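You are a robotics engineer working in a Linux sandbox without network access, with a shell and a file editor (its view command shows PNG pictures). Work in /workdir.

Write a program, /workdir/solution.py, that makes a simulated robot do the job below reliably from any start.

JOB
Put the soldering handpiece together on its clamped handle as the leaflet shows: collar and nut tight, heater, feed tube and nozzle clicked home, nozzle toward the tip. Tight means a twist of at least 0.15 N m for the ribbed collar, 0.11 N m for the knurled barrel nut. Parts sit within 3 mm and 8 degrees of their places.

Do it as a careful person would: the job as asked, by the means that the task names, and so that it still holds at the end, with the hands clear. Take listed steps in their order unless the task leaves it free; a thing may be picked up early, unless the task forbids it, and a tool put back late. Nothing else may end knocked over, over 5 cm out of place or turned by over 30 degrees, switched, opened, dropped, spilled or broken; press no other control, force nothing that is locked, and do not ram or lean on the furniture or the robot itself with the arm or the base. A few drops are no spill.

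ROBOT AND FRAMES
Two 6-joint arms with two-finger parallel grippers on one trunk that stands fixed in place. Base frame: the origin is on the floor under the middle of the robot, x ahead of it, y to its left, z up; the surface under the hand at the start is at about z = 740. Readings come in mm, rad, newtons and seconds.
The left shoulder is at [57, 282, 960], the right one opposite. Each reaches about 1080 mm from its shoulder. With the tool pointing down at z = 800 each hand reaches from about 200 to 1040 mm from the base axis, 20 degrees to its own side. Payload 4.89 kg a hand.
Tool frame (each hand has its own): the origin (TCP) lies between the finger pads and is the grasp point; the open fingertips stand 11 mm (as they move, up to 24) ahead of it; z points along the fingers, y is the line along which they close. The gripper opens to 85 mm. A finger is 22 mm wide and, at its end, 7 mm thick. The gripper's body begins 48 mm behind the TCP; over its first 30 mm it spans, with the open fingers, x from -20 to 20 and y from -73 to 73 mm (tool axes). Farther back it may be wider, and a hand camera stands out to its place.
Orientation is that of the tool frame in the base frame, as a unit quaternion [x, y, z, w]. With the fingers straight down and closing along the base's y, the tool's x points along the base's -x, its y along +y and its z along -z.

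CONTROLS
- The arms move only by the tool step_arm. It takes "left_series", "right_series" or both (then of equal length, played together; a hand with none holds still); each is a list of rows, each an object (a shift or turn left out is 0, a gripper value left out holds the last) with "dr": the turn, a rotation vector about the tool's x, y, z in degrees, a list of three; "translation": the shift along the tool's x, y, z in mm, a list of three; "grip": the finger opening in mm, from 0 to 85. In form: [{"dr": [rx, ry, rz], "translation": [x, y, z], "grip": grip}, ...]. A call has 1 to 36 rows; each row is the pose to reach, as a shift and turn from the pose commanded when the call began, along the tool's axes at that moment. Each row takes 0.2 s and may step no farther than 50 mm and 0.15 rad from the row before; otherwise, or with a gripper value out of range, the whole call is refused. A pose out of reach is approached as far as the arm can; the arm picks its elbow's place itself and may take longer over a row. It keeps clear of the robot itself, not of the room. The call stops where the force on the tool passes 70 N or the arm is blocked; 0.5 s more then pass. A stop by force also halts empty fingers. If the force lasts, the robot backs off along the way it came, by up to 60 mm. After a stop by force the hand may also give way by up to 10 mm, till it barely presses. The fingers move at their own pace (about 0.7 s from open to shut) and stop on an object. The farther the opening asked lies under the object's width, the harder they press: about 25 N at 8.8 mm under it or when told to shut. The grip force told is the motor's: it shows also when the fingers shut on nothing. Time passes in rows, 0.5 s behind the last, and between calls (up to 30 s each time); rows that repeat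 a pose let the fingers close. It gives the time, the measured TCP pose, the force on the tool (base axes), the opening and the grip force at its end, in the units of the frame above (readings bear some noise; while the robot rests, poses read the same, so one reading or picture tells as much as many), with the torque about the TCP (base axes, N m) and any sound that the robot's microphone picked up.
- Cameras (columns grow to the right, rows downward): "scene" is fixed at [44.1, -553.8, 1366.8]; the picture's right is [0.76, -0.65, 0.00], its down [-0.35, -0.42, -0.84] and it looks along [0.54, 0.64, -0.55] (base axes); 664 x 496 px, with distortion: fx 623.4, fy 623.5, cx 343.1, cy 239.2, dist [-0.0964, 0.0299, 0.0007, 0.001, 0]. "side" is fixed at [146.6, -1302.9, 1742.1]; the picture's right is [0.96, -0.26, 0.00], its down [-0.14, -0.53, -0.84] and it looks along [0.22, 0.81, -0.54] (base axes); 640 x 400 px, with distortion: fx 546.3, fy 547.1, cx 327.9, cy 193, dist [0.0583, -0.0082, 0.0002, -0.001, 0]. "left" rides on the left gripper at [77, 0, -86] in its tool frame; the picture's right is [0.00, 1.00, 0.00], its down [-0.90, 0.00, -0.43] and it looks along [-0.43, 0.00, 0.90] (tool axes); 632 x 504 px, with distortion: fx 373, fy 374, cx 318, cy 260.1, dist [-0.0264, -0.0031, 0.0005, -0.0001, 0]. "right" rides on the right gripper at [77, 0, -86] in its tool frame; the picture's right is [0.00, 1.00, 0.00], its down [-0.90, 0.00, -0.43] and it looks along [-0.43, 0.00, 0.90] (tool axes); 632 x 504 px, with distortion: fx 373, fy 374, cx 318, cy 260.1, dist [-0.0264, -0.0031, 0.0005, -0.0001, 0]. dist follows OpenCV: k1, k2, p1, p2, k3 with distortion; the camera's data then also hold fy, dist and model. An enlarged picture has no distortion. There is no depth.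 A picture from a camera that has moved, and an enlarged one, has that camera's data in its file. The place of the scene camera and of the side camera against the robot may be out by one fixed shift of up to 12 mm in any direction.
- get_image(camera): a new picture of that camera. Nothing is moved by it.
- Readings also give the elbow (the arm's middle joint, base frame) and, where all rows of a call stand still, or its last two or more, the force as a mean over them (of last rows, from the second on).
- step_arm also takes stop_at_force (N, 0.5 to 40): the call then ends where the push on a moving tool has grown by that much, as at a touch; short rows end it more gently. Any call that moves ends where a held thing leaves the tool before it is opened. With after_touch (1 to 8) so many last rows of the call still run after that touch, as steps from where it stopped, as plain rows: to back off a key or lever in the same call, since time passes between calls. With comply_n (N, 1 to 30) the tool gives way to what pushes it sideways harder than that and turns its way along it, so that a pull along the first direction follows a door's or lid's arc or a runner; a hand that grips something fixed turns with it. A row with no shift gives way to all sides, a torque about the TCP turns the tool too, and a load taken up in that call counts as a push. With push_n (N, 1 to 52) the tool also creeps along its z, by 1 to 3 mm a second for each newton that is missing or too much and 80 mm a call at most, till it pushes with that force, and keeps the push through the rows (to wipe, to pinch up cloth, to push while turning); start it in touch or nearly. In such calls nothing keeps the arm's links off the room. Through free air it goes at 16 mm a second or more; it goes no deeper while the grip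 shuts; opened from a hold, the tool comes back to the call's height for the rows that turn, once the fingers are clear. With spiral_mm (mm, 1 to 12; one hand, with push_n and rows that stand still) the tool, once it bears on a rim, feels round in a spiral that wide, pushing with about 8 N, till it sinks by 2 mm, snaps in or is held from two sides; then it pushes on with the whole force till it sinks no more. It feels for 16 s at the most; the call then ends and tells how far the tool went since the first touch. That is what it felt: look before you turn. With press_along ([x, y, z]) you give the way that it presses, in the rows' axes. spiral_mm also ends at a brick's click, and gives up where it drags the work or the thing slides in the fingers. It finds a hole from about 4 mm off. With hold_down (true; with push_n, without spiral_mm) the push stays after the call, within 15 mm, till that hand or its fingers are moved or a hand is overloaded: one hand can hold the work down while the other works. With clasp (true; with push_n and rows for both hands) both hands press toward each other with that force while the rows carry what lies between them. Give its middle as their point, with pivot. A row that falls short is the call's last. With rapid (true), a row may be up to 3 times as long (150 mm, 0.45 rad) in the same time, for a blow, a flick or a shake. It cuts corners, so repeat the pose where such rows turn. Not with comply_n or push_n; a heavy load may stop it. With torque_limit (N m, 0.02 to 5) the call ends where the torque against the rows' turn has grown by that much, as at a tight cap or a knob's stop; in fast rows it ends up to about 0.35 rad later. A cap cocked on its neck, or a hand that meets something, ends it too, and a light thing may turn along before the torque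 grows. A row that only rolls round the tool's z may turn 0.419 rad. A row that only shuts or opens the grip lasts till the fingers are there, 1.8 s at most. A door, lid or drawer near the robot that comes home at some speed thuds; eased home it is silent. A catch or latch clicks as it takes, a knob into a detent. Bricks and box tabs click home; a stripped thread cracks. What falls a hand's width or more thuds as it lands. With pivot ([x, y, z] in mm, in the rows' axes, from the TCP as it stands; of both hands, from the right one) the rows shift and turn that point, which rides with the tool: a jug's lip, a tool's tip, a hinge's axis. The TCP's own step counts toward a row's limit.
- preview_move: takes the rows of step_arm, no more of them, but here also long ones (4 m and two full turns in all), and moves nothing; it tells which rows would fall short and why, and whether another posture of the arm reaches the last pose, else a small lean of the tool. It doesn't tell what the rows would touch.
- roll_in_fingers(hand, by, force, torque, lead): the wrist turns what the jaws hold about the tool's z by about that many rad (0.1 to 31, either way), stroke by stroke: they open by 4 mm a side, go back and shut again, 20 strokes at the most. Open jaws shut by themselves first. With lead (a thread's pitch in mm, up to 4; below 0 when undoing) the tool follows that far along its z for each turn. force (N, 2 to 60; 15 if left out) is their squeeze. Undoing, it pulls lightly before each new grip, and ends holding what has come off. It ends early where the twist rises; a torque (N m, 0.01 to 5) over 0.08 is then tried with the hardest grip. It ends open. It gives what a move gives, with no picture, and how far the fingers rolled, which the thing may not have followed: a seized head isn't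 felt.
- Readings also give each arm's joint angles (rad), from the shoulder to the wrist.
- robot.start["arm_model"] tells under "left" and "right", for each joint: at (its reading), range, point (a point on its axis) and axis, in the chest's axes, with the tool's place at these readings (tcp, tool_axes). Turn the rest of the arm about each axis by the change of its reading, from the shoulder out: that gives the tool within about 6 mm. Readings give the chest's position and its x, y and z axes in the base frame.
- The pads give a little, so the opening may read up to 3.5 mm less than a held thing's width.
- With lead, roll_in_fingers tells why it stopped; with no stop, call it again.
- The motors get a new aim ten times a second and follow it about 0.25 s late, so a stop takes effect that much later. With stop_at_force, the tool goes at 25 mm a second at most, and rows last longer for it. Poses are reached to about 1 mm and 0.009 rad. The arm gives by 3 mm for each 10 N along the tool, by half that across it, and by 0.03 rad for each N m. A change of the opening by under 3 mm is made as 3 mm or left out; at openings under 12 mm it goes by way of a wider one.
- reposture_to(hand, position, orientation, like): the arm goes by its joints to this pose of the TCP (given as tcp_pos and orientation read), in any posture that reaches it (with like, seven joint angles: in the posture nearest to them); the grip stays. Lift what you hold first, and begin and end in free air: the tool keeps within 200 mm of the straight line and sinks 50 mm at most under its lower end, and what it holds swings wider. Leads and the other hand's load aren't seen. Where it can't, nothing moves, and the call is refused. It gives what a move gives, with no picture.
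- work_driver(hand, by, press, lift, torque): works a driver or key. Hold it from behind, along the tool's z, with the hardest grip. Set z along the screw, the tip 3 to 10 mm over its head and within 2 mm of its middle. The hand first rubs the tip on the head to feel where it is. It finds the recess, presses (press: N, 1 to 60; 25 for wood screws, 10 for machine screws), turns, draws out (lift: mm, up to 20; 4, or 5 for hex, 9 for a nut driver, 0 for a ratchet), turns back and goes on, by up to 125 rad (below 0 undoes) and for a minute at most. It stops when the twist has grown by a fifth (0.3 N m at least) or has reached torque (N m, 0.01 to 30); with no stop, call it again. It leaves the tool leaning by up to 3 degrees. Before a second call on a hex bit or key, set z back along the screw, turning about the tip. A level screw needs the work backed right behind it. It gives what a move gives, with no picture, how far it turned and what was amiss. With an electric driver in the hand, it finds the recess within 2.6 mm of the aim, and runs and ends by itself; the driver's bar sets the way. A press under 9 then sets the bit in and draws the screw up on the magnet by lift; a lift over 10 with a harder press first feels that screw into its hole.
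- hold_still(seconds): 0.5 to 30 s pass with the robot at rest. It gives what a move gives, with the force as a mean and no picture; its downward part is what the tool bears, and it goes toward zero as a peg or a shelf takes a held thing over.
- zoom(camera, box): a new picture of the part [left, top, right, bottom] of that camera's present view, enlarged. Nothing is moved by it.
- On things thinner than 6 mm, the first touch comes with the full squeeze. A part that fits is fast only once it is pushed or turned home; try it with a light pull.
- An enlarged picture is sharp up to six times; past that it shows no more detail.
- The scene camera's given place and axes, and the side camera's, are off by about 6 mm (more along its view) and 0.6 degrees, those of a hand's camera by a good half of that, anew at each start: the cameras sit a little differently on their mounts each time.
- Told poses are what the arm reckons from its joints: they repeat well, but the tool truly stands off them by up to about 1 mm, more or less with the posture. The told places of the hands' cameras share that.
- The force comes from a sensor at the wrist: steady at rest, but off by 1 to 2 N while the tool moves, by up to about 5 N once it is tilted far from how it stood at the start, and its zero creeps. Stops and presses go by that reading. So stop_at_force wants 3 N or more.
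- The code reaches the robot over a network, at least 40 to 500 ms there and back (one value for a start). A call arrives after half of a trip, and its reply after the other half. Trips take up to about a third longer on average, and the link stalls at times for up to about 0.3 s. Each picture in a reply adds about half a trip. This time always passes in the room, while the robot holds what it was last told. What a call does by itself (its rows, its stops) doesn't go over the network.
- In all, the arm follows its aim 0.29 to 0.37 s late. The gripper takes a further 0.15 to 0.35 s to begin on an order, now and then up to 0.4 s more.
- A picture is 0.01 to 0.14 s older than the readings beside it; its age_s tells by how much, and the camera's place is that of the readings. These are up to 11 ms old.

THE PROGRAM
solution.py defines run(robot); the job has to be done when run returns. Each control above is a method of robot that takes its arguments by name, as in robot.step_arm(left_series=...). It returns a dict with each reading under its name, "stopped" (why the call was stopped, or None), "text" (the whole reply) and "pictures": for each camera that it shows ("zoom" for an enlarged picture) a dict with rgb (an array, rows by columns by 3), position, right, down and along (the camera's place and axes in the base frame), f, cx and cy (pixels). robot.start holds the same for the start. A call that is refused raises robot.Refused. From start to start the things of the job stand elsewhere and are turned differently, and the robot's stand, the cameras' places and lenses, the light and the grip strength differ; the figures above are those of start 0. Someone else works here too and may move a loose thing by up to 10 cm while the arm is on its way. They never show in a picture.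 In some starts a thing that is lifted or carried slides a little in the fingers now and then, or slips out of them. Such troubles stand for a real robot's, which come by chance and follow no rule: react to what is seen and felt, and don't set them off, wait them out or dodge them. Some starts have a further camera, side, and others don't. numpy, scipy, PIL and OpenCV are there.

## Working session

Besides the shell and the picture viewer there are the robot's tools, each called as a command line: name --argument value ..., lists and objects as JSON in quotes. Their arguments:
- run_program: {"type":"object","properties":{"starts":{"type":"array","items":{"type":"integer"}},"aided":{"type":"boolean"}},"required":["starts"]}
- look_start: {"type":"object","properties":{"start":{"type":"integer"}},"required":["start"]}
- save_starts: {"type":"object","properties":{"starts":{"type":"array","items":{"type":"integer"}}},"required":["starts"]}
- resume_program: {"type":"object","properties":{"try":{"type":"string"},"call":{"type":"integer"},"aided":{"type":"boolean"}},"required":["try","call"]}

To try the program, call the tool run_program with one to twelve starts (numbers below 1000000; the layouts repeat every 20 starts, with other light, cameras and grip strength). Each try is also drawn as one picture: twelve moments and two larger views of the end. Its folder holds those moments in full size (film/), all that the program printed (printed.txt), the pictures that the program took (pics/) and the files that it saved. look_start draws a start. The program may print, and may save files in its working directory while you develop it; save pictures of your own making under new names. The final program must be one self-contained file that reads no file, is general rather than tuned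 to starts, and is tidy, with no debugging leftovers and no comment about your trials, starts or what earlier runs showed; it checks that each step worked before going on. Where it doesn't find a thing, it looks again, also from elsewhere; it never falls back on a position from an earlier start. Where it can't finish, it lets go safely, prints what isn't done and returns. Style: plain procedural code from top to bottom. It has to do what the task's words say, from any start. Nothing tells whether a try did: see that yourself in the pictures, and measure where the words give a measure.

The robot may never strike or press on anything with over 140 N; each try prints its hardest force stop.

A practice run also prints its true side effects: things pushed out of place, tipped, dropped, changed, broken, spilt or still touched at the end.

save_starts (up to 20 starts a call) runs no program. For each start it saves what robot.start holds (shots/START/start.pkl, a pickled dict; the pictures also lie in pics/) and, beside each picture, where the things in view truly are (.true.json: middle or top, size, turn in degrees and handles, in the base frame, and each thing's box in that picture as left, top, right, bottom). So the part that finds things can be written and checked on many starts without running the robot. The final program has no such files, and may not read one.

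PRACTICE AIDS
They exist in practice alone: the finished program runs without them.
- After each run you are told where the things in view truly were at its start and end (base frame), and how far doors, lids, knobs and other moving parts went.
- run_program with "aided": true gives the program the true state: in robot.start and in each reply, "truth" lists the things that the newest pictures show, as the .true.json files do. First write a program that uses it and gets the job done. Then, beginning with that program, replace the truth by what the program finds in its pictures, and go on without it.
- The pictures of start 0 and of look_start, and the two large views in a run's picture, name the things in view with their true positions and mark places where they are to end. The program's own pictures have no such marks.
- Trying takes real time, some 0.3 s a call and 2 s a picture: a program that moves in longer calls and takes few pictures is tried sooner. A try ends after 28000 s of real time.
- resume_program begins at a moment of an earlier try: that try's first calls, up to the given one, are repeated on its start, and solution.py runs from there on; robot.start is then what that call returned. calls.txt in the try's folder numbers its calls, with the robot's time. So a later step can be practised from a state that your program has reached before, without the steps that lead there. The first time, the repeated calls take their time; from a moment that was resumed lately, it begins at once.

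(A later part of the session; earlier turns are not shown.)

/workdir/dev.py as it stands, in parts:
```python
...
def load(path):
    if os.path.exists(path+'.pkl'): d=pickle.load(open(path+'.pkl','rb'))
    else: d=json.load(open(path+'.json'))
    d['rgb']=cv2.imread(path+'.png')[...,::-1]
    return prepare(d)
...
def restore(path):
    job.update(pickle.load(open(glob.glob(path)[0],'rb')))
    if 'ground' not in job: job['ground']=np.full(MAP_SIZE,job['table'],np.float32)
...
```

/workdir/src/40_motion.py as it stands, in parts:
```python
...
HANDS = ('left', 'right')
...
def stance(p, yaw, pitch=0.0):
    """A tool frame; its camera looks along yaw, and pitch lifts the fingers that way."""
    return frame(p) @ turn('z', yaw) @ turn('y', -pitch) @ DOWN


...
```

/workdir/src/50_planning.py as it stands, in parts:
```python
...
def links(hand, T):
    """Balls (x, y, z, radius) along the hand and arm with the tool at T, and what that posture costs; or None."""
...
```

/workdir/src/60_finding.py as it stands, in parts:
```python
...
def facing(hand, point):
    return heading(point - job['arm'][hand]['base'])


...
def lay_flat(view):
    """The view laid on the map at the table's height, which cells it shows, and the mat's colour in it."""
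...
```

run_program --starts '[20,23,24,25,26,28,30,31,32,34,35,36]'

```text
start 20: the program ran to its end; ended at 132 s after 77 calls; force stops 0; side effects: none; picture: runs/016_start20/film.png
truly, at the start (base frame, mm): feed bracket middle [477.0, -17.0, 744.0], turned 106.0 degrees; brass spacer middle [559.0, -130.0, 747.0], turned -82.0 degrees; soldering tip middle [550.0, 240.0, 776.0], turned 90.0 degrees; steel barrel middle [590.0, 185.0, 773.0], turned -31.0 degrees; ceramic heater middle [610.0, 240.0, 787.0], turned -90.0 degrees; ribbed collar middle [633.0, -17.0, 753.0], turned -8.0 degrees; knurled barrel nut middle [418.0, -128.0, 747.0], turned -124.0 degrees; feed tube middle [625.0, -100.0, 780.0], turned -90.0 degrees; bent nozzle middle [616.0, -160.0, 772.0], turned 0.0 degrees; orange-banded potentiometer middle [529.0, -313.0, 761.0], turned -90.0 degrees; blue-banded potentiometer middle [529.0, -359.0, 761.0], turned -90.0 degrees; orange-sleeved lead middle [637.0, -313.0, 760.0]; blue-sleeved lead middle [637.0, -359.0, 760.0]; purple-banded potentiometer middle [529.0, -405.0, 761.0], turned -90.0 degrees; purple-sleeved lead middle [637.0, -405.0, 760.0]; red-banded potentiometer middle [529.0, -451.0, 761.0], turned -90.0 degrees
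truly, at the end (base frame, mm): feed bracket middle [477.0, -17.0, 744.0], turned 106.0 degrees; brass spacer middle [559.0, -130.0, 747.0], turned -82.0 degrees; soldering tip middle [550.0, 240.0, 776.0], turned 90.0 degrees; steel barrel middle [590.0, 185.0, 773.0], turned -31.0 degrees; ceramic heater middle [610.0, 240.0, 787.0], turned -90.0 degrees; ribbed collar middle [633.0, -17.0, 753.0], turned -8.0 degrees; knurled barrel nut middle [418.0, -128.0, 747.0], turned -124.0 degrees; feed tube middle [625.0, -100.0, 780.0], turned -90.0 degrees; bent nozzle middle [616.0, -160.0, 772.0], turned 0.0 degrees; orange-sleeved lead middle [637.0, -313.0, 760.0]; orange-banded potentiometer middle [529.0, -313.0, 761.0], turned -90.0 degrees; leaflet middle [838.0, -17.0, 873.0], turned -79.0 degrees; blue-sleeved lead middle [637.0, -359.0, 760.0]; blue-banded potentiometer middle [529.0, -359.0, 761.0], turned -90.0 degrees; three-way plug middle [740.0, -317.0, 745.0], turned -90.0 degrees; purple-sleeved lead middle [637.0, -405.0, 760.0]

start 23: the program ran to its end; ended at 117 s after 77 calls; force stops 0; side effects: none; picture: runs/016_start23/film.png
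truly, at the start (base frame, mm): feed bracket middle [464.0, 181.0, 744.0], turned -109.0 degrees; brass spacer middle [542.0, 9.0, 747.0], turned 95.0 degrees; soldering tip middle [550.0, 340.0, 776.0], turned 90.0 degrees; steel barrel middle [517.0, 241.0, 765.0], turned 24.0 degrees; ceramic heater middle [610.0, 340.0, 787.0], turned -90.0 degrees; ribbed collar middle [678.0, -94.0, 753.0], turned 4.0 degrees; knurled barrel nut middle [686.0, -1.0, 747.0], turned -172.0 degrees; feed tube middle [625.0, 0.0, 780.0], turned -90.0 degrees; bent nozzle middle [616.0, -60.0, 772.0], turned 0.0 degrees; orange-banded potentiometer middle [529.0, -213.0, 761.0], turned -90.0 degrees; orange-sleeved lead middle [637.0, -213.0, 760.0]; blue-banded potentiometer middle [529.0, -259.0, 761.0], turned -90.0 degrees; blue-sleeved lead middle [637.0, -259.0, 760.0]; purple-banded potentiometer middle [529.0, -305.0, 761.0], turned -90.0 degrees; purple-sleeved lead middle [637.0, -305.0, 760.0]; tub of rivets middle [871.0, 509.0, 769.0], turned -77.0 degrees
truly, at the end (base frame, mm): feed bracket middle [464.0, 181.0, 744.0], turned -109.0 degrees; brass spacer middle [542.0, 9.0, 747.0], turned 95.0 degrees; soldering tip middle [550.0, 340.0, 776.0], turned 90.0 degrees; steel barrel middle [517.0, 241.0, 765.0], turned 24.0 degrees; ceramic heater middle [610.0, 340.0, 787.0], turned -90.0 degrees; ribbed collar middle [678.0, -94.0, 753.0], turned 4.0 degrees; knurled barrel nut middle [686.0, -1.0, 747.0], turned -172.0 degrees; feed tube middle [625.0, 0.0, 780.0], turned -90.0 degrees; bent nozzle middle [616.0, -60.0, 772.0], turned 0.0 degrees; leaflet middle [835.0, 240.0, 873.0], turned -96.0 degrees; orange-sleeved lead middle [637.0, -213.0, 760.0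]; orange-banded potentiometer middle [529.0, -213.0, 761.0], turned -90.0 degrees; blue-sleeved lead middle [637.0, -259.0, 760.0]; blue-banded potentiometer middle [529.0, -259.0, 761.0], turned -90.0 degrees; three-way plug middle [740.0, -217.0, 745.0], turned -90.0 degrees; purple-sleeved lead middle [637.0, -305.0, 760.0]

start 24: the program ran to its end; ended at 126 s after 77 calls; force stops 0; side effects: none; picture: runs/016_start24/film.png
truly, at the start (base frame, mm): feed bracket middle [679.0, 53.0, 744.0], turned 54.0 degrees; brass spacer middle [666.0, -7.0, 747.0], turned 19.0 degrees; soldering tip middle [550.0, 240.0, 776.0], turned 90.0 degrees; steel barrel middle [673.0, 313.0, 765.0], turned 140.0 degrees; ceramic heater middle [610.0, 240.0, 787.0], turned -90.0 degrees; ribbed collar middle [670.0, 116.0, 753.0], turned -105.0 degrees; knurled barrel nut middle [622.0, 36.0, 747.0], turned -172.0 degrees; feed tube middle [625.0, -100.0, 780.0], turned -90.0 degrees; bent nozzle middle [616.0, -160.0, 772.0], turned 0.0 degrees; orange-sleeved lead middle [637.0, -313.0, 760.0]; orange-banded potentiometer middle [529.0, -313.0, 761.0], turned -90.0 degrees; blue-sleeved lead middle [637.0, -359.0, 760.0]; blue-banded potentiometer middle [529.0, -359.0, 761.0], turned -90.0 degrees; purple-sleeved lead middle [637.0, -405.0, 760.0]; three-way plug middle [740.0, -317.0, 745.0], turned -90.0 degrees; purple-banded potentiometer middle [529.0, -405.0, 761.0], turned -90.0 degrees
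truly, at the end (base frame, mm): feed bracket middle [679.0, 53.0, 744.0], turned 54.0 degrees; brass spacer middle [666.0, -7.0, 747.0], turned 19.0 degrees; soldering tip middle [550.0, 240.0, 776.0], turned 90.0 degrees; steel barrel middle [673.0, 313.0, 765.0], turned 140.0 degrees; ceramic heater middle [610.0, 240.0, 787.0], turned -90.0 degrees; ribbed collar middle [670.0, 116.0, 753.0], turned -105.0 degrees; knurled barrel nut middle [622.0, 36.0, 747.0], turned -172.0 degrees; feed tube middle [625.0, -100.0, 780.0], turned -90.0 degrees; bent nozzle middle [616.0, -160.0, 772.0], turned 0.0 degrees; orange-sleeved lead middle [637.0, -313.0, 760.0]; leaflet middle [852.0, -76.0, 873.0], turned -95.0 degrees; orange-banded potentiometer middle [529.0, -313.0, 761.0], turned -90.0 degrees; blue-sleeved lead middle [637.0, -359.0, 760.0]; blue-banded potentiometer middle [529.0, -359.0, 761.0], turned -90.0 degrees; three-way plug middle [740.0, -317.0, 745.0], turned -90.0 degrees; purple-sleeved lead middle [637.0, -405.0, 760.0]

start 25: the program ran to its end; ended at 115 s after 77 calls; force stops 0; side effects: none; picture: runs/016_start25/film.png
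truly, at the start (base frame, mm): feed bracket middle [761.0, -233.0, 744.0], turned 144.0 degrees; brass spacer middle [437.0, 183.0, 747.0], turned 98.0 degrees; soldering tip middle [600.0, 240.0, 776.0], turned 90.0 degrees; steel barrel middle [426.0, -35.0, 765.0], turned -154.0 degrees; ceramic heater middle [660.0, 240.0, 787.0], turned -90.0 degrees; ribbed collar middle [672.0, 74.0, 753.0], turned 163.0 degrees; knurled barrel nut middle [430.0, -224.0, 747.0], turned 116.0 degrees; feed tube middle [675.0, -100.0, 780.0], turned -90.0 degrees; bent nozzle middle [666.0, -160.0, 772.0], turned 0.0 degrees; orange-banded potentiometer middle [579.0, -313.0, 761.0], turned -90.0 degrees; blue-banded potentiometer middle [579.0, -359.0, 761.0], turned -90.0 degrees; orange-sleeved lead middle [687.0, -313.0, 760.0]; purple-banded potentiometer middle [579.0, -405.0, 761.0], turned -90.0 degrees; blue-sleeved lead middle [687.0, -359.0, 760.0]; purple-sleeved lead middle [687.0, -405.0, 760.0]; red-banded potentiometer middle [579.0, -451.0, 761.0], turned -90.0 degrees
truly, at the end (base frame, mm): feed bracket middle [761.0, -233.0, 744.0], turned 144.0 degrees; brass spacer middle [437.0, 183.0, 747.0], turned 98.0 degrees; soldering tip middle [600.0, 240.0, 776.0], turned 90.0 degrees; steel barrel middle [426.0, -35.0, 765.0], turned -154.0 degrees; ceramic heater middle [660.0, 240.0, 787.0], turned -90.0 degrees; ribbed collar middle [672.0, 74.0, 753.0], turned 163.0 degrees; knurled barrel nut middle [430.0, -224.0, 747.0], turned 116.0 degrees; feed tube middle [675.0, -100.0, 780.0], turned -90.0 degrees; bent nozzle middle [666.0, -160.0, 772.0], turned 0.0 degrees; leaflet middle [863.0, 99.0, 873.0], turned -74.0 degrees; orange-sleeved lead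 middle [687.0, -313.0, 760.0]; orange-banded potentiometer middle [579.0, -313.0, 761.0], turned -90.0 degrees; blue-sleeved lead middle [687.0, -359.0, 760.0]; blue-banded potentiometer middle [579.0, -359.0, 761.0], turned -90.0 degrees; three-way plug middle [790.0, -317.0, 745.0], turned -90.0 degrees; purple-sleeved lead middle [687.0, -405.0, 760.0]

start 26: the program ran to its end; ended at 145 s after 77 calls; force stops 0; side effects: none; picture: runs/016_start26/film.png
truly, at the start (base frame, mm): feed bracket middle [676.0, 73.0, 744.0], turned 97.0 degrees; brass spacer middle [423.0, -73.0, 747.0], turned 48.0 degrees; soldering tip middle [550.0, 240.0, 776.0], turned 90.0 degrees; steel barrel middle [709.0, 131.0, 765.0], turned -118.0 degrees; ceramic heater middle [610.0, 240.0, 787.0], turned -90.0 degrees; ribbed collar middle [366.0, 0.0, 753.0], turned -105.0 degrees; knurled barrel nut middle [638.0, -244.0, 747.0], turned -106.0 degrees; feed tube middle [625.0, -100.0, 780.0], turned -90.0 degrees; bent nozzle middle [616.0, -160.0, 772.0], turned 0.0 degrees; orange-banded potentiometer middle [529.0, -313.0, 761.0], turned -90.0 degrees; orange-sleeved lead middle [637.0, -313.0, 760.0]; blue-banded potentiometer middle [529.0, -359.0, 761.0], turned -90.0 degrees; blue-sleeved lead middle [637.0, -359.0, 760.0]; purple-banded potentiometer middle [529.0, -405.0, 761.0], turned -90.0 degrees; purple-sleeved lead middle [637.0, -405.0, 760.0]; red-banded potentiometer middle [529.0, -451.0, 761.0], turned -90.0 degrees
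truly, at the end (base frame, mm): feed bracket middle [676.0, 73.0, 744.0], turned 97.0 degrees; brass spacer middle [423.0, -73.0, 747.0], turned 48.0 degrees; soldering tip middle [550.0, 240.0, 776.0], turned 90.0 degrees; steel barrel middle [709.0, 131.0, 765.0], turned -118.0 degrees; ceramic heater middle [610.0, 240.0, 787.0], turned -90.0 degrees; ribbed collar middle [366.0, 0.0, 753.0], turned -105.0 degrees; knurled barrel nut middle [638.0, -244.0, 747.0], turned -106.0 degrees; feed tube middle [625.0, -100.0, 780.0], turned -90.0 degrees; bent nozzle middle [616.0, -160.0, 772.0], turned 0.0 degrees; orange-sleeved lead middle [637.0, -313.0, 760.0]; orange-banded potentiometer middle [529.0, -313.0, 761.0], turned -90.0 degrees; leaflet middle [851.0, -47.0, 873.0], turned -88.0 degrees; blue-sleeved lead middle [637.0, -359.0, 760.0]; blue-banded potentiometer middle [529.0, -359.0, 761.0], turned -90.0 degrees; three-way plug middle [740.0, -317.0, 745.0], turned -90.0 degrees; purple-sleeved lead middle [637.0, -405.0, 760.0]

start 28: the program ran to its end; ended at 114 s after 77 calls; force stops 0; side effects: none; picture: runs/016_start28/film.png
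truly, at the start (base frame, mm): feed bracket middle [546.0, -38.0, 744.0], turned 129.0 degrees; brass spacer middle [570.0, -99.0, 747.0], turned 131.0 degrees; soldering tip middle [600.0, 340.0, 776.0], turned 90.0 degrees; steel barrel middle [638.0, 215.0, 751.0], turned -4.0 degrees; ceramic heater middle [660.0, 340.0, 787.0], turned -90.0 degrees; ribbed collar middle [710.0, 84.0, 753.0], turned -63.0 degrees; knurled barrel nut middle [443.0, 154.0, 747.0], turned -144.0 degrees; feed tube middle [675.0, 0.0, 780.0], turned -90.0 degrees; bent nozzle middle [666.0, -60.0, 772.0], turned 0.0 degrees; orange-banded potentiometer middle [579.0, -213.0, 761.0], turned -90.0 degrees; orange-sleeved lead middle [687.0, -213.0, 760.0]; blue-banded potentiometer middle [579.0, -259.0, 761.0], turned -90.0 degrees; blue-sleeved lead middle [687.0, -259.0, 760.0]; purple-banded potentiometer middle [579.0, -305.0, 761.0], turned -90.0 degrees; purple-sleeved lead middle [687.0, -305.0, 760.0]; three-way plug middle [790.0, -217.0, 745.0], turned -90.0 degrees
truly, at the end (base frame, mm): feed bracket middle [546.0, -38.0, 744.0], turned 129.0 degrees; brass spacer middle [570.0, -99.0, 747.0], turned 131.0 degrees; soldering tip middle [600.0, 340.0, 776.0], turned 90.0 degrees; steel barrel middle [638.0, 215.0, 751.0], turned -4.0 degrees; ceramic heater middle [660.0, 340.0, 787.0], turned -90.0 degrees; ribbed collar middle [710.0, 84.0, 753.0], turned -63.0 degrees; knurled barrel nut middle [443.0, 154.0, 747.0], turned -144.0 degrees; feed tube middle [675.0, 0.0, 780.0], turned -90.0 degrees; bent nozzle middle [666.0, -60.0, 772.0], turned 0.0 degrees; orange-sleeved lead middle [687.0, -213.0, 760.0]; orange-banded potentiometer middle [579.0, -213.0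, 761.0], turned -90.0 degrees; leaflet middle [873.0, 151.0, 873.0], turned -90.0 degrees; blue-sleeved lead middle [687.0, -259.0, 760.0]; blue-banded potentiometer middle [579.0, -259.0, 761.0], turned -90.0 degrees; three-way plug middle [790.0, -217.0, 745.0], turned -90.0 degrees; purple-sleeved lead middle [687.0, -305.0, 760.0]

start 30: the program crashed; ended at 63 s after 26 calls; force stops 0; side effects: none; picture: runs/016_start30/film.png
truly, at the start (base frame, mm): feed bracket middle [499.0, -9.0, 744.0], turned 114.0 degrees; brass spacer middle [529.0, 359.0, 747.0], turned -151.0 degrees; soldering tip middle [650.0, 340.0, 776.0], turned 90.0 degrees; steel barrel middle [756.0, 178.0, 765.0], turned -76.0 degrees; ceramic heater middle [710.0, 340.0, 787.0], turned -90.0 degrees; ribbed collar middle [786.0, 73.0, 753.0], turned -43.0 degrees; knurled barrel nut middle [548.0, 169.0, 747.0], turned 82.0 degrees; feed tube middle [725.0, 0.0, 780.0], turned -90.0 degrees; bent nozzle middle [716.0, -60.0, 772.0], turned 0.0 degrees; orange-banded potentiometer middle [629.0, -213.0, 761.0], turned -90.0 degrees; blue-banded potentiometer middle [629.0, -259.0, 761.0], turned -90.0 degrees; orange-sleeved lead middle [737.0, -212.0, 760.0]; purple-banded potentiometer middle [629.0, -305.0, 761.0], turned -90.0 degrees; blue-sleeved lead middle [737.0, -259.0, 760.0]
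truly, at the end (base frame, mm): feed bracket middle [499.0, -9.0, 744.0], turned 114.0 degrees; brass spacer middle [529.0, 359.0, 747.0], turned -151.0 degrees; soldering tip middle [650.0, 340.0, 776.0], turned 90.0 degrees; steel barrel middle [756.0, 178.0, 765.0], turned -76.0 degrees; ceramic heater middle [710.0, 340.0, 787.0], turned -90.0 degrees; ribbed collar middle [786.0, 73.0, 753.0], turned -43.0 degrees; knurled barrel nut middle [548.0, 169.0, 747.0], turned 82.0 degrees; feed tube middle [725.0, 0.0, 780.0], turned -90.0 degrees; bent nozzle middle [716.0, -60.0, 772.0], turned 0.0 degrees; leaflet middle [942.0, 184.0, 873.0], turned -90.0 degrees; orange-banded potentiometer middle [629.0, -213.0, 761.0], turned -90.0 degrees; orange-sleeved lead middle [737.0, -212.0, 760.0]; blue-banded potentiometer middle [629.0, -259.0, 761.0], turned -90.0 degrees; blue-sleeved lead middle [737.0, -259.0, 760.0]; three-way plug middle [841.0, -217.0, 745.0], turned -90.0 degrees
Traceback (most recent call last):
  File "solution.py", line 1075, in run
    Hs.append(calibrate(hand))
              ~~~~~~~~~^^^^^^
  File "solution.py", line 912, in calibrate
    move(hand, T)
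    ~~~~^^^^^^^^^
  File "solution.py", line 557, in move
    raise Trouble(f'the {hand} arm does not reach its aim')
<run_path>.Trouble: the right arm does not reach its aim

start 31: the program ran to its end; ended at 131 s after 77 calls; force stops 0; side effects: none; picture: runs/016_start31/film.png
truly, at the start (base frame, mm): feed bracket middle [529.0, -138.0, 744.0], turned -57.0 degrees; brass spacer middle [776.0, 250.0, 747.0], turned -90.0 degrees; soldering tip middle [650.0, 290.0, 776.0], turned 90.0 degrees; steel barrel middle [642.0, -69.0, 765.0], turned 69.0 degrees; ceramic heater middle [710.0, 290.0, 787.0], turned -90.0 degrees; ribbed collar middle [819.0, -1.0, 753.0], turned 43.0 degrees; knurled barrel nut middle [575.0, 119.0, 747.0], turned -46.0 degrees; feed tube middle [725.0, -50.0, 780.0], turned -90.0 degrees; bent nozzle middle [716.0, -110.0, 772.0], turned 0.0 degrees; orange-banded potentiometer middle [629.0, -263.0, 761.0], turned -90.0 degrees; blue-banded potentiometer middle [629.0, -309.0, 761.0], turned -90.0 degrees; purple-banded potentiometer middle [629.0, -355.0, 761.0], turned -90.0 degrees; orange-sleeved lead middle [737.0, -263.0, 760.0]; blue-sleeved lead middle [737.0, -309.0, 760.0]
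truly, at the end (base frame, mm): feed bracket middle [529.0, -138.0, 744.0], turned -57.0 degrees; brass spacer middle [776.0, 250.0, 747.0], turned -90.0 degrees; soldering tip middle [650.0, 290.0, 776.0], turned 90.0 degrees; steel barrel middle [642.0, -69.0, 765.0], turned 69.0 degrees; ceramic heater middle [710.0, 290.0, 787.0], turned -90.0 degrees; ribbed collar middle [819.0, -1.0, 753.0], turned 43.0 degrees; knurled barrel nut middle [575.0, 119.0, 747.0], turned -46.0 degrees; feed tube middle [725.0, -50.0, 780.0], turned -90.0 degrees; bent nozzle middle [716.0, -110.0, 772.0], turned 0.0 degrees; orange-sleeved lead middle [737.0, -263.0, 760.0]; orange-banded potentiometer middle [629.0, -263.0, 761.0], turned -90.0 degrees; blue-sleeved lead middle [737.0, -309.0, 760.0]; blue-banded potentiometer middle [629.0, -309.0, 761.0], turned -90.0 degrees; three-way plug middle [840.0, -267.0, 745.0], turned -90.0 degrees; leaflet middle [966.0, 57.0, 873.0], turned -91.0 degrees; purple-sleeved lead middle [737.0, -355.0, 760.0]

start 32: the program ran to its end; ended at 126 s after 77 calls; force stops 0; side effects: none; picture: runs/016_start32/film.png
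truly, at the start (base frame, mm): feed bracket middle [709.0, -113.0, 744.0], turned 87.0 degrees; brass spacer middle [595.0, 19.0, 755.0], turned -17.0 degrees; soldering tip middle [550.0, 240.0, 776.0], turned 90.0 degrees; steel barrel middle [707.0, -8.0, 765.0], turned 145.0 degrees; ceramic heater middle [610.0, 240.0, 787.0], turned -90.0 degrees; ribbed collar middle [497.0, 51.0, 753.0], turned 81.0 degrees; knurled barrel nut middle [515.0, -41.0, 747.0], turned 95.0 degrees; feed tube middle [625.0, -100.0, 780.0], turned -90.0 degrees; bent nozzle middle [616.0, -160.0, 772.0], turned 0.0 degrees; orange-banded potentiometer middle [529.0, -313.0, 761.0], turned -90.0 degrees; orange-sleeved lead middle [637.0, -313.0, 760.0]; blue-banded potentiometer middle [529.0, -359.0, 761.0], turned -90.0 degrees; blue-sleeved lead middle [637.0, -359.0, 760.0]; purple-banded potentiometer middle [529.0, -405.0, 761.0], turned -90.0 degrees; purple-sleeved lead middle [637.0, -405.0, 760.0]; three-way plug middle [740.0, -317.0, 745.0], turned -90.0 degrees
truly, at the end (base frame, mm): feed bracket middle [709.0, -113.0, 744.0], turned 87.0 degrees; brass spacer middle [595.0, 19.0, 755.0], turned -17.0 degrees; soldering tip middle [550.0, 240.0, 776.0], turned 90.0 degrees; steel barrel middle [707.0, -8.0, 765.0], turned 145.0 degrees; ceramic heater middle [610.0, 240.0, 787.0], turned -90.0 degrees; ribbed collar middle [497.0, 51.0, 753.0], turned 81.0 degrees; knurled barrel nut middle [515.0, -41.0, 747.0], turned 95.0 degrees; feed tube middle [625.0, -100.0, 780.0], turned -90.0 degrees; bent nozzle middle [616.0, -160.0, 772.0], turned 0.0 degrees; orange-sleeved lead middle [637.0, -313.0, 760.0]; orange-banded potentiometer middle [529.0, -313.0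, 761.0], turned -90.0 degrees; blue-sleeved lead middle [637.0, -359.0, 760.0]; blue-banded potentiometer middle [529.0, -359.0, 761.0], turned -90.0 degrees; three-way plug middle [740.0, -317.0, 745.0], turned -90.0 degrees; leaflet middle [859.0, 51.0, 873.0], turned -93.0 degrees; purple-sleeved lead middle [637.0, -405.0, 760.0]

start 34: the program ran to its end; ended at 125 s after 77 calls; force stops 0; side effects: none; picture: runs/016_start34/film.png
truly, at the start (base frame, mm): feed bracket middle [667.0, -32.0, 744.0], turned 36.0 degrees; brass spacer middle [455.0, 329.0, 747.0], turned -78.0 degrees; soldering tip middle [550.0, 240.0, 776.0], turned 90.0 degrees; steel barrel middle [719.0, 315.0, 765.0], turned -45.0 degrees; ceramic heater middle [610.0, 240.0, 787.0], turned -90.0 degrees; ribbed collar middle [329.0, -25.0, 753.0], turned 131.0 degrees; knurled barrel nut middle [489.0, -51.0, 747.0], turned 86.0 degrees; feed tube middle [625.0, -100.0, 780.0], turned -90.0 degrees; bent nozzle middle [616.0, -160.0, 772.0], turned 0.0 degrees; orange-banded potentiometer middle [529.0, -313.0, 761.0], turned -90.0 degrees; blue-banded potentiometer middle [529.0, -359.0, 761.0], turned -90.0 degrees; orange-sleeved lead middle [637.0, -313.0, 760.0]; blue-sleeved lead middle [637.0, -359.0, 760.0]; purple-banded potentiometer middle [529.0, -405.0, 761.0], turned -90.0 degrees; purple-sleeved lead middle [637.0, -405.0, 760.0]; red-banded potentiometer middle [529.0, -451.0, 761.0], turned -90.0 degrees
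truly, at the end (base frame, mm): feed bracket middle [667.0, -32.0, 744.0], turned 36.0 degrees; brass spacer middle [455.0, 329.0, 747.0], turned -78.0 degrees; soldering tip middle [550.0, 240.0, 776.0], turned 90.0 degrees; steel barrel middle [719.0, 315.0, 765.0], turned -45.0 degrees; ceramic heater middle [610.0, 240.0, 787.0], turned -90.0 degrees; ribbed collar middle [329.0, -25.0, 753.0], turned 131.0 degrees; knurled barrel nut middle [489.0, -51.0, 747.0], turned 86.0 degrees; feed tube middle [625.0, -100.0, 780.0], turned -90.0 degrees; bent nozzle middle [616.0, -160.0, 772.0], turned 0.0 degrees; orange-sleeved lead middle [637.0, -313.0, 760.0]; orange-banded potentiometer middle [529.0, -313.0, 761.0], turned -90.0 degrees; blue-sleeved lead middle [637.0, -359.0, 760.0]; leaflet middle [810.0, 27.0, 873.0], turned -90.0 degrees; blue-banded potentiometer middle [529.0, -359.0, 761.0], turned -90.0 degrees; three-way plug middle [740.0, -317.0, 745.0], turned -90.0 degrees; three-way plug middle [740.0, -354.0, 745.0], turned -90.0 degrees

start 35: the program ran to its end; ended at 111 s after 77 calls; force stops 0; side effects: none; picture: runs/016_start35/film.png
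truly, at the start (base frame, mm): feed bracket middle [331.0, 65.0, 744.0], turned -78.0 degrees; brass spacer middle [503.0, -146.0, 747.0], turned 137.0 degrees; soldering tip middle [550.0, 240.0, 776.0], turned 90.0 degrees; steel barrel middle [636.0, -43.0, 765.0], turned 159.0 degrees; ceramic heater middle [610.0, 240.0, 787.0], turned -90.0 degrees; ribbed collar middle [705.0, -222.0, 753.0], turned -74.0 degrees; knurled barrel nut middle [385.0, -142.0, 747.0], turned 102.0 degrees; feed tube middle [625.0, -100.0, 780.0], turned -90.0 degrees; bent nozzle middle [616.0, -160.0, 772.0], turned 0.0 degrees; orange-banded potentiometer middle [529.0, -313.0, 761.0], turned -90.0 degrees; orange-sleeved lead middle [637.0, -313.0, 760.0]; blue-banded potentiometer middle [529.0, -359.0, 761.0], turned -90.0 degrees; blue-sleeved lead middle [637.0, -359.0, 760.0]; tub of rivets middle [871.0, 409.0, 769.0], turned -77.0 degrees; purple-banded potentiometer middle [529.0, -405.0, 761.0], turned -90.0 degrees; leaflet middle [846.0, 66.0, 873.0], turned -86.0 degrees
truly, at the end (base frame, mm): feed bracket middle [331.0, 65.0, 744.0], turned -78.0 degrees; brass spacer middle [503.0, -146.0, 747.0], turned 137.0 degrees; soldering tip middle [550.0, 240.0, 776.0], turned 90.0 degrees; steel barrel middle [636.0, -43.0, 765.0], turned 159.0 degrees; ceramic heater middle [610.0, 240.0, 787.0], turned -90.0 degrees; ribbed collar middle [705.0, -222.0, 753.0], turned -74.0 degrees; knurled barrel nut middle [385.0, -142.0, 747.0], turned 102.0 degrees; feed tube middle [625.0, -100.0, 780.0], turned -90.0 degrees; bent nozzle middle [616.0, -160.0, 772.0], turned 0.0 degrees; orange-sleeved lead middle [637.0, -313.0, 760.0]; orange-banded potentiometer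 middle [529.0, -313.0, 761.0], turned -90.0 degrees; blue-sleeved lead middle [637.0, -359.0, 760.0]; leaflet middle [846.0, 66.0, 873.0], turned -86.0 degrees; blue-banded potentiometer middle [529.0, -359.0, 761.0], turned -90.0 degrees; three-way plug middle [740.0, -317.0, 745.0], turned -90.0 degrees; purple-sleeved lead middle [637.0, -405.0, 760.0]

start 36: the program ran to its end; ended at 132 s after 77 calls; force stops 0; side effects: none; picture: runs/016_start36/film.png
truly, at the start (base frame, mm): feed bracket middle [640.0, 76.0, 744.0], turned -112.0 degrees; brass spacer middle [431.0, 160.0, 747.0], turned 86.0 degrees; soldering tip middle [550.0, 290.0, 776.0], turned 90.0 degrees; steel barrel middle [554.0, 229.0, 773.0], turned -51.0 degrees; ceramic heater middle [610.0, 290.0, 787.0], turned -90.0 degrees; ribbed collar middle [436.0, -74.0, 753.0], turned 90.0 degrees; knurled barrel nut middle [417.0, 27.0, 747.0], turned -128.0 degrees; feed tube middle [625.0, -50.0, 780.0], turned -90.0 degrees; bent nozzle middle [616.0, -110.0, 772.0], turned 0.0 degrees; orange-banded potentiometer middle [529.0, -263.0, 761.0], turned -90.0 degrees; orange-sleeved lead middle [637.0, -263.0, 760.0]; leaflet middle [841.0, -9.0, 873.0], turned -98.0 degrees; blue-banded potentiometer middle [529.0, -309.0, 761.0], turned -90.0 degrees; blue-sleeved lead middle [637.0, -309.0, 760.0]; tub of rivets middle [871.0, 459.0, 769.0], turned -77.0 degrees; tub of springs middle [875.0, 527.0, 769.0], turned -90.0 degrees
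truly, at the end (base frame, mm): feed bracket middle [640.0, 76.0, 744.0], turned -112.0 degrees; brass spacer middle [431.0, 160.0, 747.0], turned 86.0 degrees; soldering tip middle [550.0, 290.0, 776.0], turned 90.0 degrees; steel barrel middle [554.0, 229.0, 773.0], turned -51.0 degrees; ceramic heater middle [610.0, 290.0, 787.0], turned -90.0 degrees; ribbed collar middle [436.0, -74.0, 753.0], turned 90.0 degrees; knurled barrel nut middle [417.0, 27.0, 747.0], turned -128.0 degrees; feed tube middle [625.0, -50.0, 780.0], turned -90.0 degrees; bent nozzle middle [616.0, -110.0, 772.0], turned 0.0 degrees; orange-sleeved lead middle [637.0, -263.0, 760.0]; leaflet middle [841.0, -9.0, 873.0], turned -98.0 degrees; orange-banded potentiometer middle [529.0, -263.0, 761.0], turned -90.0 degrees; blue-sleeved lead middle [637.0, -309.0, 760.0]; blue-banded potentiometer middle [529.0, -309.0, 761.0], turned -90.0 degrees; three-way plug middle [740.0, -267.0, 745.0], turned -90.0 degrees; purple-sleeved lead middle [637.0, -355.0, 760.0]
```

```bash
cd /workdir; for d in runs/016*; do echo $d $(stat -c '%y' $d/v*.pkl | sort | sed -n '1p;$p' | cut -c12-19); grep -v '^cal ' $d/log.txt | cut -c1-160; done; grep -h '^cal ' runs/016*/log.txt | awk '{print $2}' | sort | head -5
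```

```text
runs/016_start20 10:53:49 11:00:04
handle 0.75079244 [558.52  29.94 740.  ] -0.15280544833681206
calibrated left [ 2.94  1.61 -0.78  0.05 -0.14  0.17  0.8   0.41  0.12 -0.04] [559.33  30.36 740.12] -0.19255772897903575 1.3616685914338216 [ 0.86 -0.05]
calibrated right [0.71 3.   4.91 0.14 0.07 0.   0.89 0.72 0.61 0.21] [560.22  31.07 740.72] 0.01685626680555876 0.6631386367043319 [ 1.1  -0.06]
== snap calibrated call 33 t 80.5 cpu 20
runs/016_start23 10:55:33 11:00:50
handle 0.72789764 [558.47 126.09 740.  ] -0.011085515723542534
calibrated left [-1.    0.94  3.8   0.12  0.25 -0.04  1.58  2.87  0.84  0.18] [560.05 128.96 740.84] 0.17078178673682337 0.7604116957200565 [0.89 0.04]
calibrated right [-0.53  0.29  2.57  0.15  0.14 -0.05 -1.47  1.5  -0.99  0.21] [558.58 130.46 739.85] 0.3790020195236524 0.3125922720944156 [ 1.23 -0.09]
== snap calibrated call 33 t 80.9 cpu 25
runs/016_start24 10:55:27 11:00:46
handle 0.713426 [559.99  26.29 740.  ] 0.026532475789491423
calibrated left [-2.85  0.75  5.51  0.18 -0.2  -0.   -0.12  3.19  0.27 -0.02] [559.87  29.48 740.27] 0.0030545862419193164 0.44674334210966415 [0.65 0.09]
calibrated right [ 2.95  1.14  1.51  0.27  0.2  -0.03 -0.05  0.82  0.18 -0.07] [559.82  30.3  740.45] -0.0663598052155515 0.5120818526536652 [1.12 0.06]
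== snap calibrated call 33 t 82.2 cpu 24
runs/016_start25 10:54:43 11:00:15
handle 0.7306222 [607.05  30.72 740.  ] 0.06673899383573535
calibrated left [ 0.08  2.2   0.21  0.07 -0.32 -0.03  2.57 -1.56  0.04 -0.01] [609.62  29.17 740.04] 0.05532486703917138 0.4283783360553432 [0.87 0.22]
calibrated right [-3.44 -0.18  5.18 -0.1   0.22 -0.21 -0.41  1.31 -0.33  0.07] [609.21  30.47 739.72] 0.12331556384351315 0.901958987747283 [ 1.07 -0.04]
== snap calibrated call 33 t 77.9 cpu 20
runs/016_start26 10:54:39 11:00:47
handle 0.74369484 [561.82  25.24 740.  ] -0.3923223413884977
calibrated left [ 1.91 -2.31  3.1   0.31 -0.08 -0.26 -2.69  4.83  0.29  0.49] [559.16  30.1  740.29] 0.0972548922546208 1.428258595835125 [0.87 0.18]
calibrated right [ 1.78  1.67 -0.67 -0.01  0.31 -0.19  1.87 -0.24 -1.1  -0.14] [561.03  29.86 739.19] -0.03860746471343415 0.7932218862135798 [0.93 0.07]
== snap calibrated call 33 t 88.7 cpu 22
runs/016_start28 10:54:36 10:59:55
handle 0.7101572 [609.97 126.52 740.  ] 0.06842556889886274
calibrated left [-1.01 -0.49 -2.97 -0.35  0.36  0.16 -0.04  3.3   0.07 -0.41] [609.93 129.82 740.07] -0.34467560755613313 1.356515204018014 [1.05 0.05]
calibrated right [-0.43 -0.36 -2.36  0.14  0.31 -0.06 -0.84 -0.23  0.14  0.35] [609.09 129.59 740.21] 0.00571012117654943 0.5321039360480799 [ 0.99 -0.01]
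== snap calibrated call 33 t 77.7 cpu 23
runs/016_start30 10:55:33 10:57:31
handle 0.70428985 [660.12 134.39 740.  ] 0.07578911044238319
calibrated left [-2.98  3.69  9.29 -0.02 -0.19 -0.1  -0.31 -5.07  0.19 -0.07] [659.81 129.32 740.19] 0.002797780239076331 0.40555758414261434 [1.1  0.16]
   #24 t=61 step_arm {'right_series': 14} [658.5, 128.5, 909.0] F [0.6, -0.1, 0.2] w 85.1 | right hand out of reach, approached as far as the arm can: row 12 (r
   #25 t=62 step_arm {'right_series': 3} [658.0, 128.0, 909.2] F [0.5, -0.4, 0.4] w 85.1 | right hand out of reach, approached as far as the arm can: row 1 (row
   #26 t=63 step_arm {'right_series': 3} [657.1, 127.0, 908.5] F [0.4, -0.4, 0.6] w 85.1 | right hand out of reach, approached as far as the arm can: row 1 (row
runs/016_start31 10:53:50 11:00:00
handle 0.67995137 [662.8   81.03 740.  ] -0.8830992641111954
calibrated left [-2.07  1.43 -2.45  0.12 -0.12  0.03 -3.5  -2.13 -0.07  0.63] [659.28  78.96 739.93] -0.2550665826294597 0.6625865867329969 [0.91 0.16]
calibrated right [ 1.19 -0.29 -1.74 -0.32 -0.27 -0.15  1.44  2.12  1.77 -0.24] [660.73  81.07 741.71] -0.49750184187177265 1.0519371894557767 [1.21 0.1 ]
== snap calibrated call 33 t 79.7 cpu 18
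runs/016_start32 10:55:31 11:01:03
handle 0.7378828 [557.63  25.12 740.  ] 0.046224183252361196
calibrated left [ 2.77  0.85 -3.51 -0.32  0.02  0.22  2.82  4.74 -0.14 -0.19] [560.45  29.87 739.86] -0.1462821455290509 1.1045752107311158 [0.84 0.04]
calibrated right [-0.18  1.96 -4.81  0.07 -0.04  0.33 -0.92 -1.17  0.12 -0.17] [559.52  28.7  739.98] -0.3141403130496714 1.2979086698769329 [ 1.06 -0.02]
== snap calibrated call 33 t 83.0 cpu 26
runs/016_start34 10:53:45 10:59:49
handle 0.75632983 [560.23  31.92 740.  ] -0.24315786101894965
calibrated left [-0.35  1.16 -3.12  0.4   0.12 -0.09  0.3  -1.06 -0.87  0.07] [560.53  30.86 739.13] -0.16980019151784995 0.479124919759902 [0.9 0.1]
calibrated right [-1.43 -0.14  7.71  0.12  0.08 -0.1  -0.45 -1.56  1.2   0.41] [560.07  29.3  740.33] 0.24377852957500173 0.5023629922175928 [1.08 0.04]
== snap calibrated call 33 t 78.8 cpu 21
runs/016_start35 10:54:39 11:00:13
handle 0.7730732 [559.59  34.05 740.  ] -0.16025154453142076
calibrated left [-2.49  0.65 -0.16  0.4  -0.07 -0.14 -0.   -3.26 -0.21  0.17] [559.58  30.8  739.79] 0.006766372976210926 0.5747394168839967 [0.92 0.03]
calibrated right [ 0.08  0.59  1.84  0.02 -0.3   0.02  1.19 -1.02 -0.28 -0.02] [560.76  29.77 739.51] -0.016866920201953604 0.3860143856661402 [ 1.03 -0.01]
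== snap calibrated call 33 t 78.3 cpu 23
runs/016_start36 10:53:52 10:59:36
handle 0.74245846 [560.33  79.36 740.  ] -0.5043375758083101
calibrated left [-0.75  0.24 -3.93  0.19  0.4  -0.12  0.3   1.15  0.31  0.28] [560.64  80.51 740.31] -0.22345193407698724 0.5395706104506814 [0.8  0.14]
calibrated right [ 0.72  1.62 -6.83 -0.02 -0.3  -0.09 -0.46 -1.4  -0.41  0.21] [560.17  79.11 739.9 ] -0.00959234155216291 0.530358619993135 [ 1.14 -0.2 ]
== snap calibrated call 33 t 82.5 cpu 21
0.58
0.59
0.6
0.61
0.61
```

```bash
cd /workdir; grep '#24' runs/016_start30/log.txt | cut -c100-700
cat > tmp/sv.py <<'E'
from dev import *
import dev,time
TRUE = {'heater': 'ceramic heater', 'bracket': 'feed bracket', 'collar': 'ribbed collar', 'spacer': 'brass spacer', 'tip': 'soldering tip',
        'barrel': 'steel barrel', 'nut': 'knurled barrel nut', 'tube': 'feed tube', 'nozzle': 'bent nozzle'}
STARTS=(20,23,24,25,26,28,31,32,34,35,36)
def survey_data(s):
    d=f'runs/016_start{s}'; restore(d+'/s033*'); views=[]
    for k in (0,1):
        for h in HANDS:
            v=pickle.load(open(f'{d}/p{k}_{h}.pkl','rb')); rgb=cv2.imread(f'{d}/p{k}_{h}.png')[...,::-1].copy()
            v.update(rgb=rgb,tone=cv2.GaussianBlur(np.sqrt(rgb.astype(np.float32) + 6) * 16, (0, 0), 0.9)); views.append(v)
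    return views
def truth(s):
    th={}
    for f in glob.glob(f'shots/{s%20}/pics/*.true.json'):
        for t in json.load(open(f))['things']: th[t['name']]=t
    return {n:th[t] for n,t in TRUE.items() if t in th}
E
cat > tmp/f4.py <<'E'
from tmp.sv import *
views=survey_data(32)
ims=[]
for v in views:
    flat,seen,mat=lay_flat(v); print(mat); ims.append((flat*(0.4+0.6*seen[...,None])).astype(np.uint8)[:750,:,::-1][::-1,::-1])
cv2.imwrite('tmp/m.png',cv2.resize(np.vstack([np.hstack(ims[:2]),np.hstack(ims[2:])]),None,fx=.8,fy=.8,interpolation=cv2.INTER_AREA))
restore('runs/016_start31/s033*')
for p in (-25,-15,-5,0):
    T=stance((660,130,910),facing('right',np.array([660,130,740.])),p); print(p,links('right',T) is not None)
E
./py tmp/f4.py
```

```text
and out of reach, approached as far as the arm can: row 12 (row 12: joint 3 at its end (1 is at the shoulder); short by 2.0 mm and 0.052 rad)
[0.48 0.34 4.5 ]
[0.47 0.33 4.66]
[0.47 0.33 4.63]
[0.47 0.32 4.75]
-25 False
-15 False
-5 True
0 True
```

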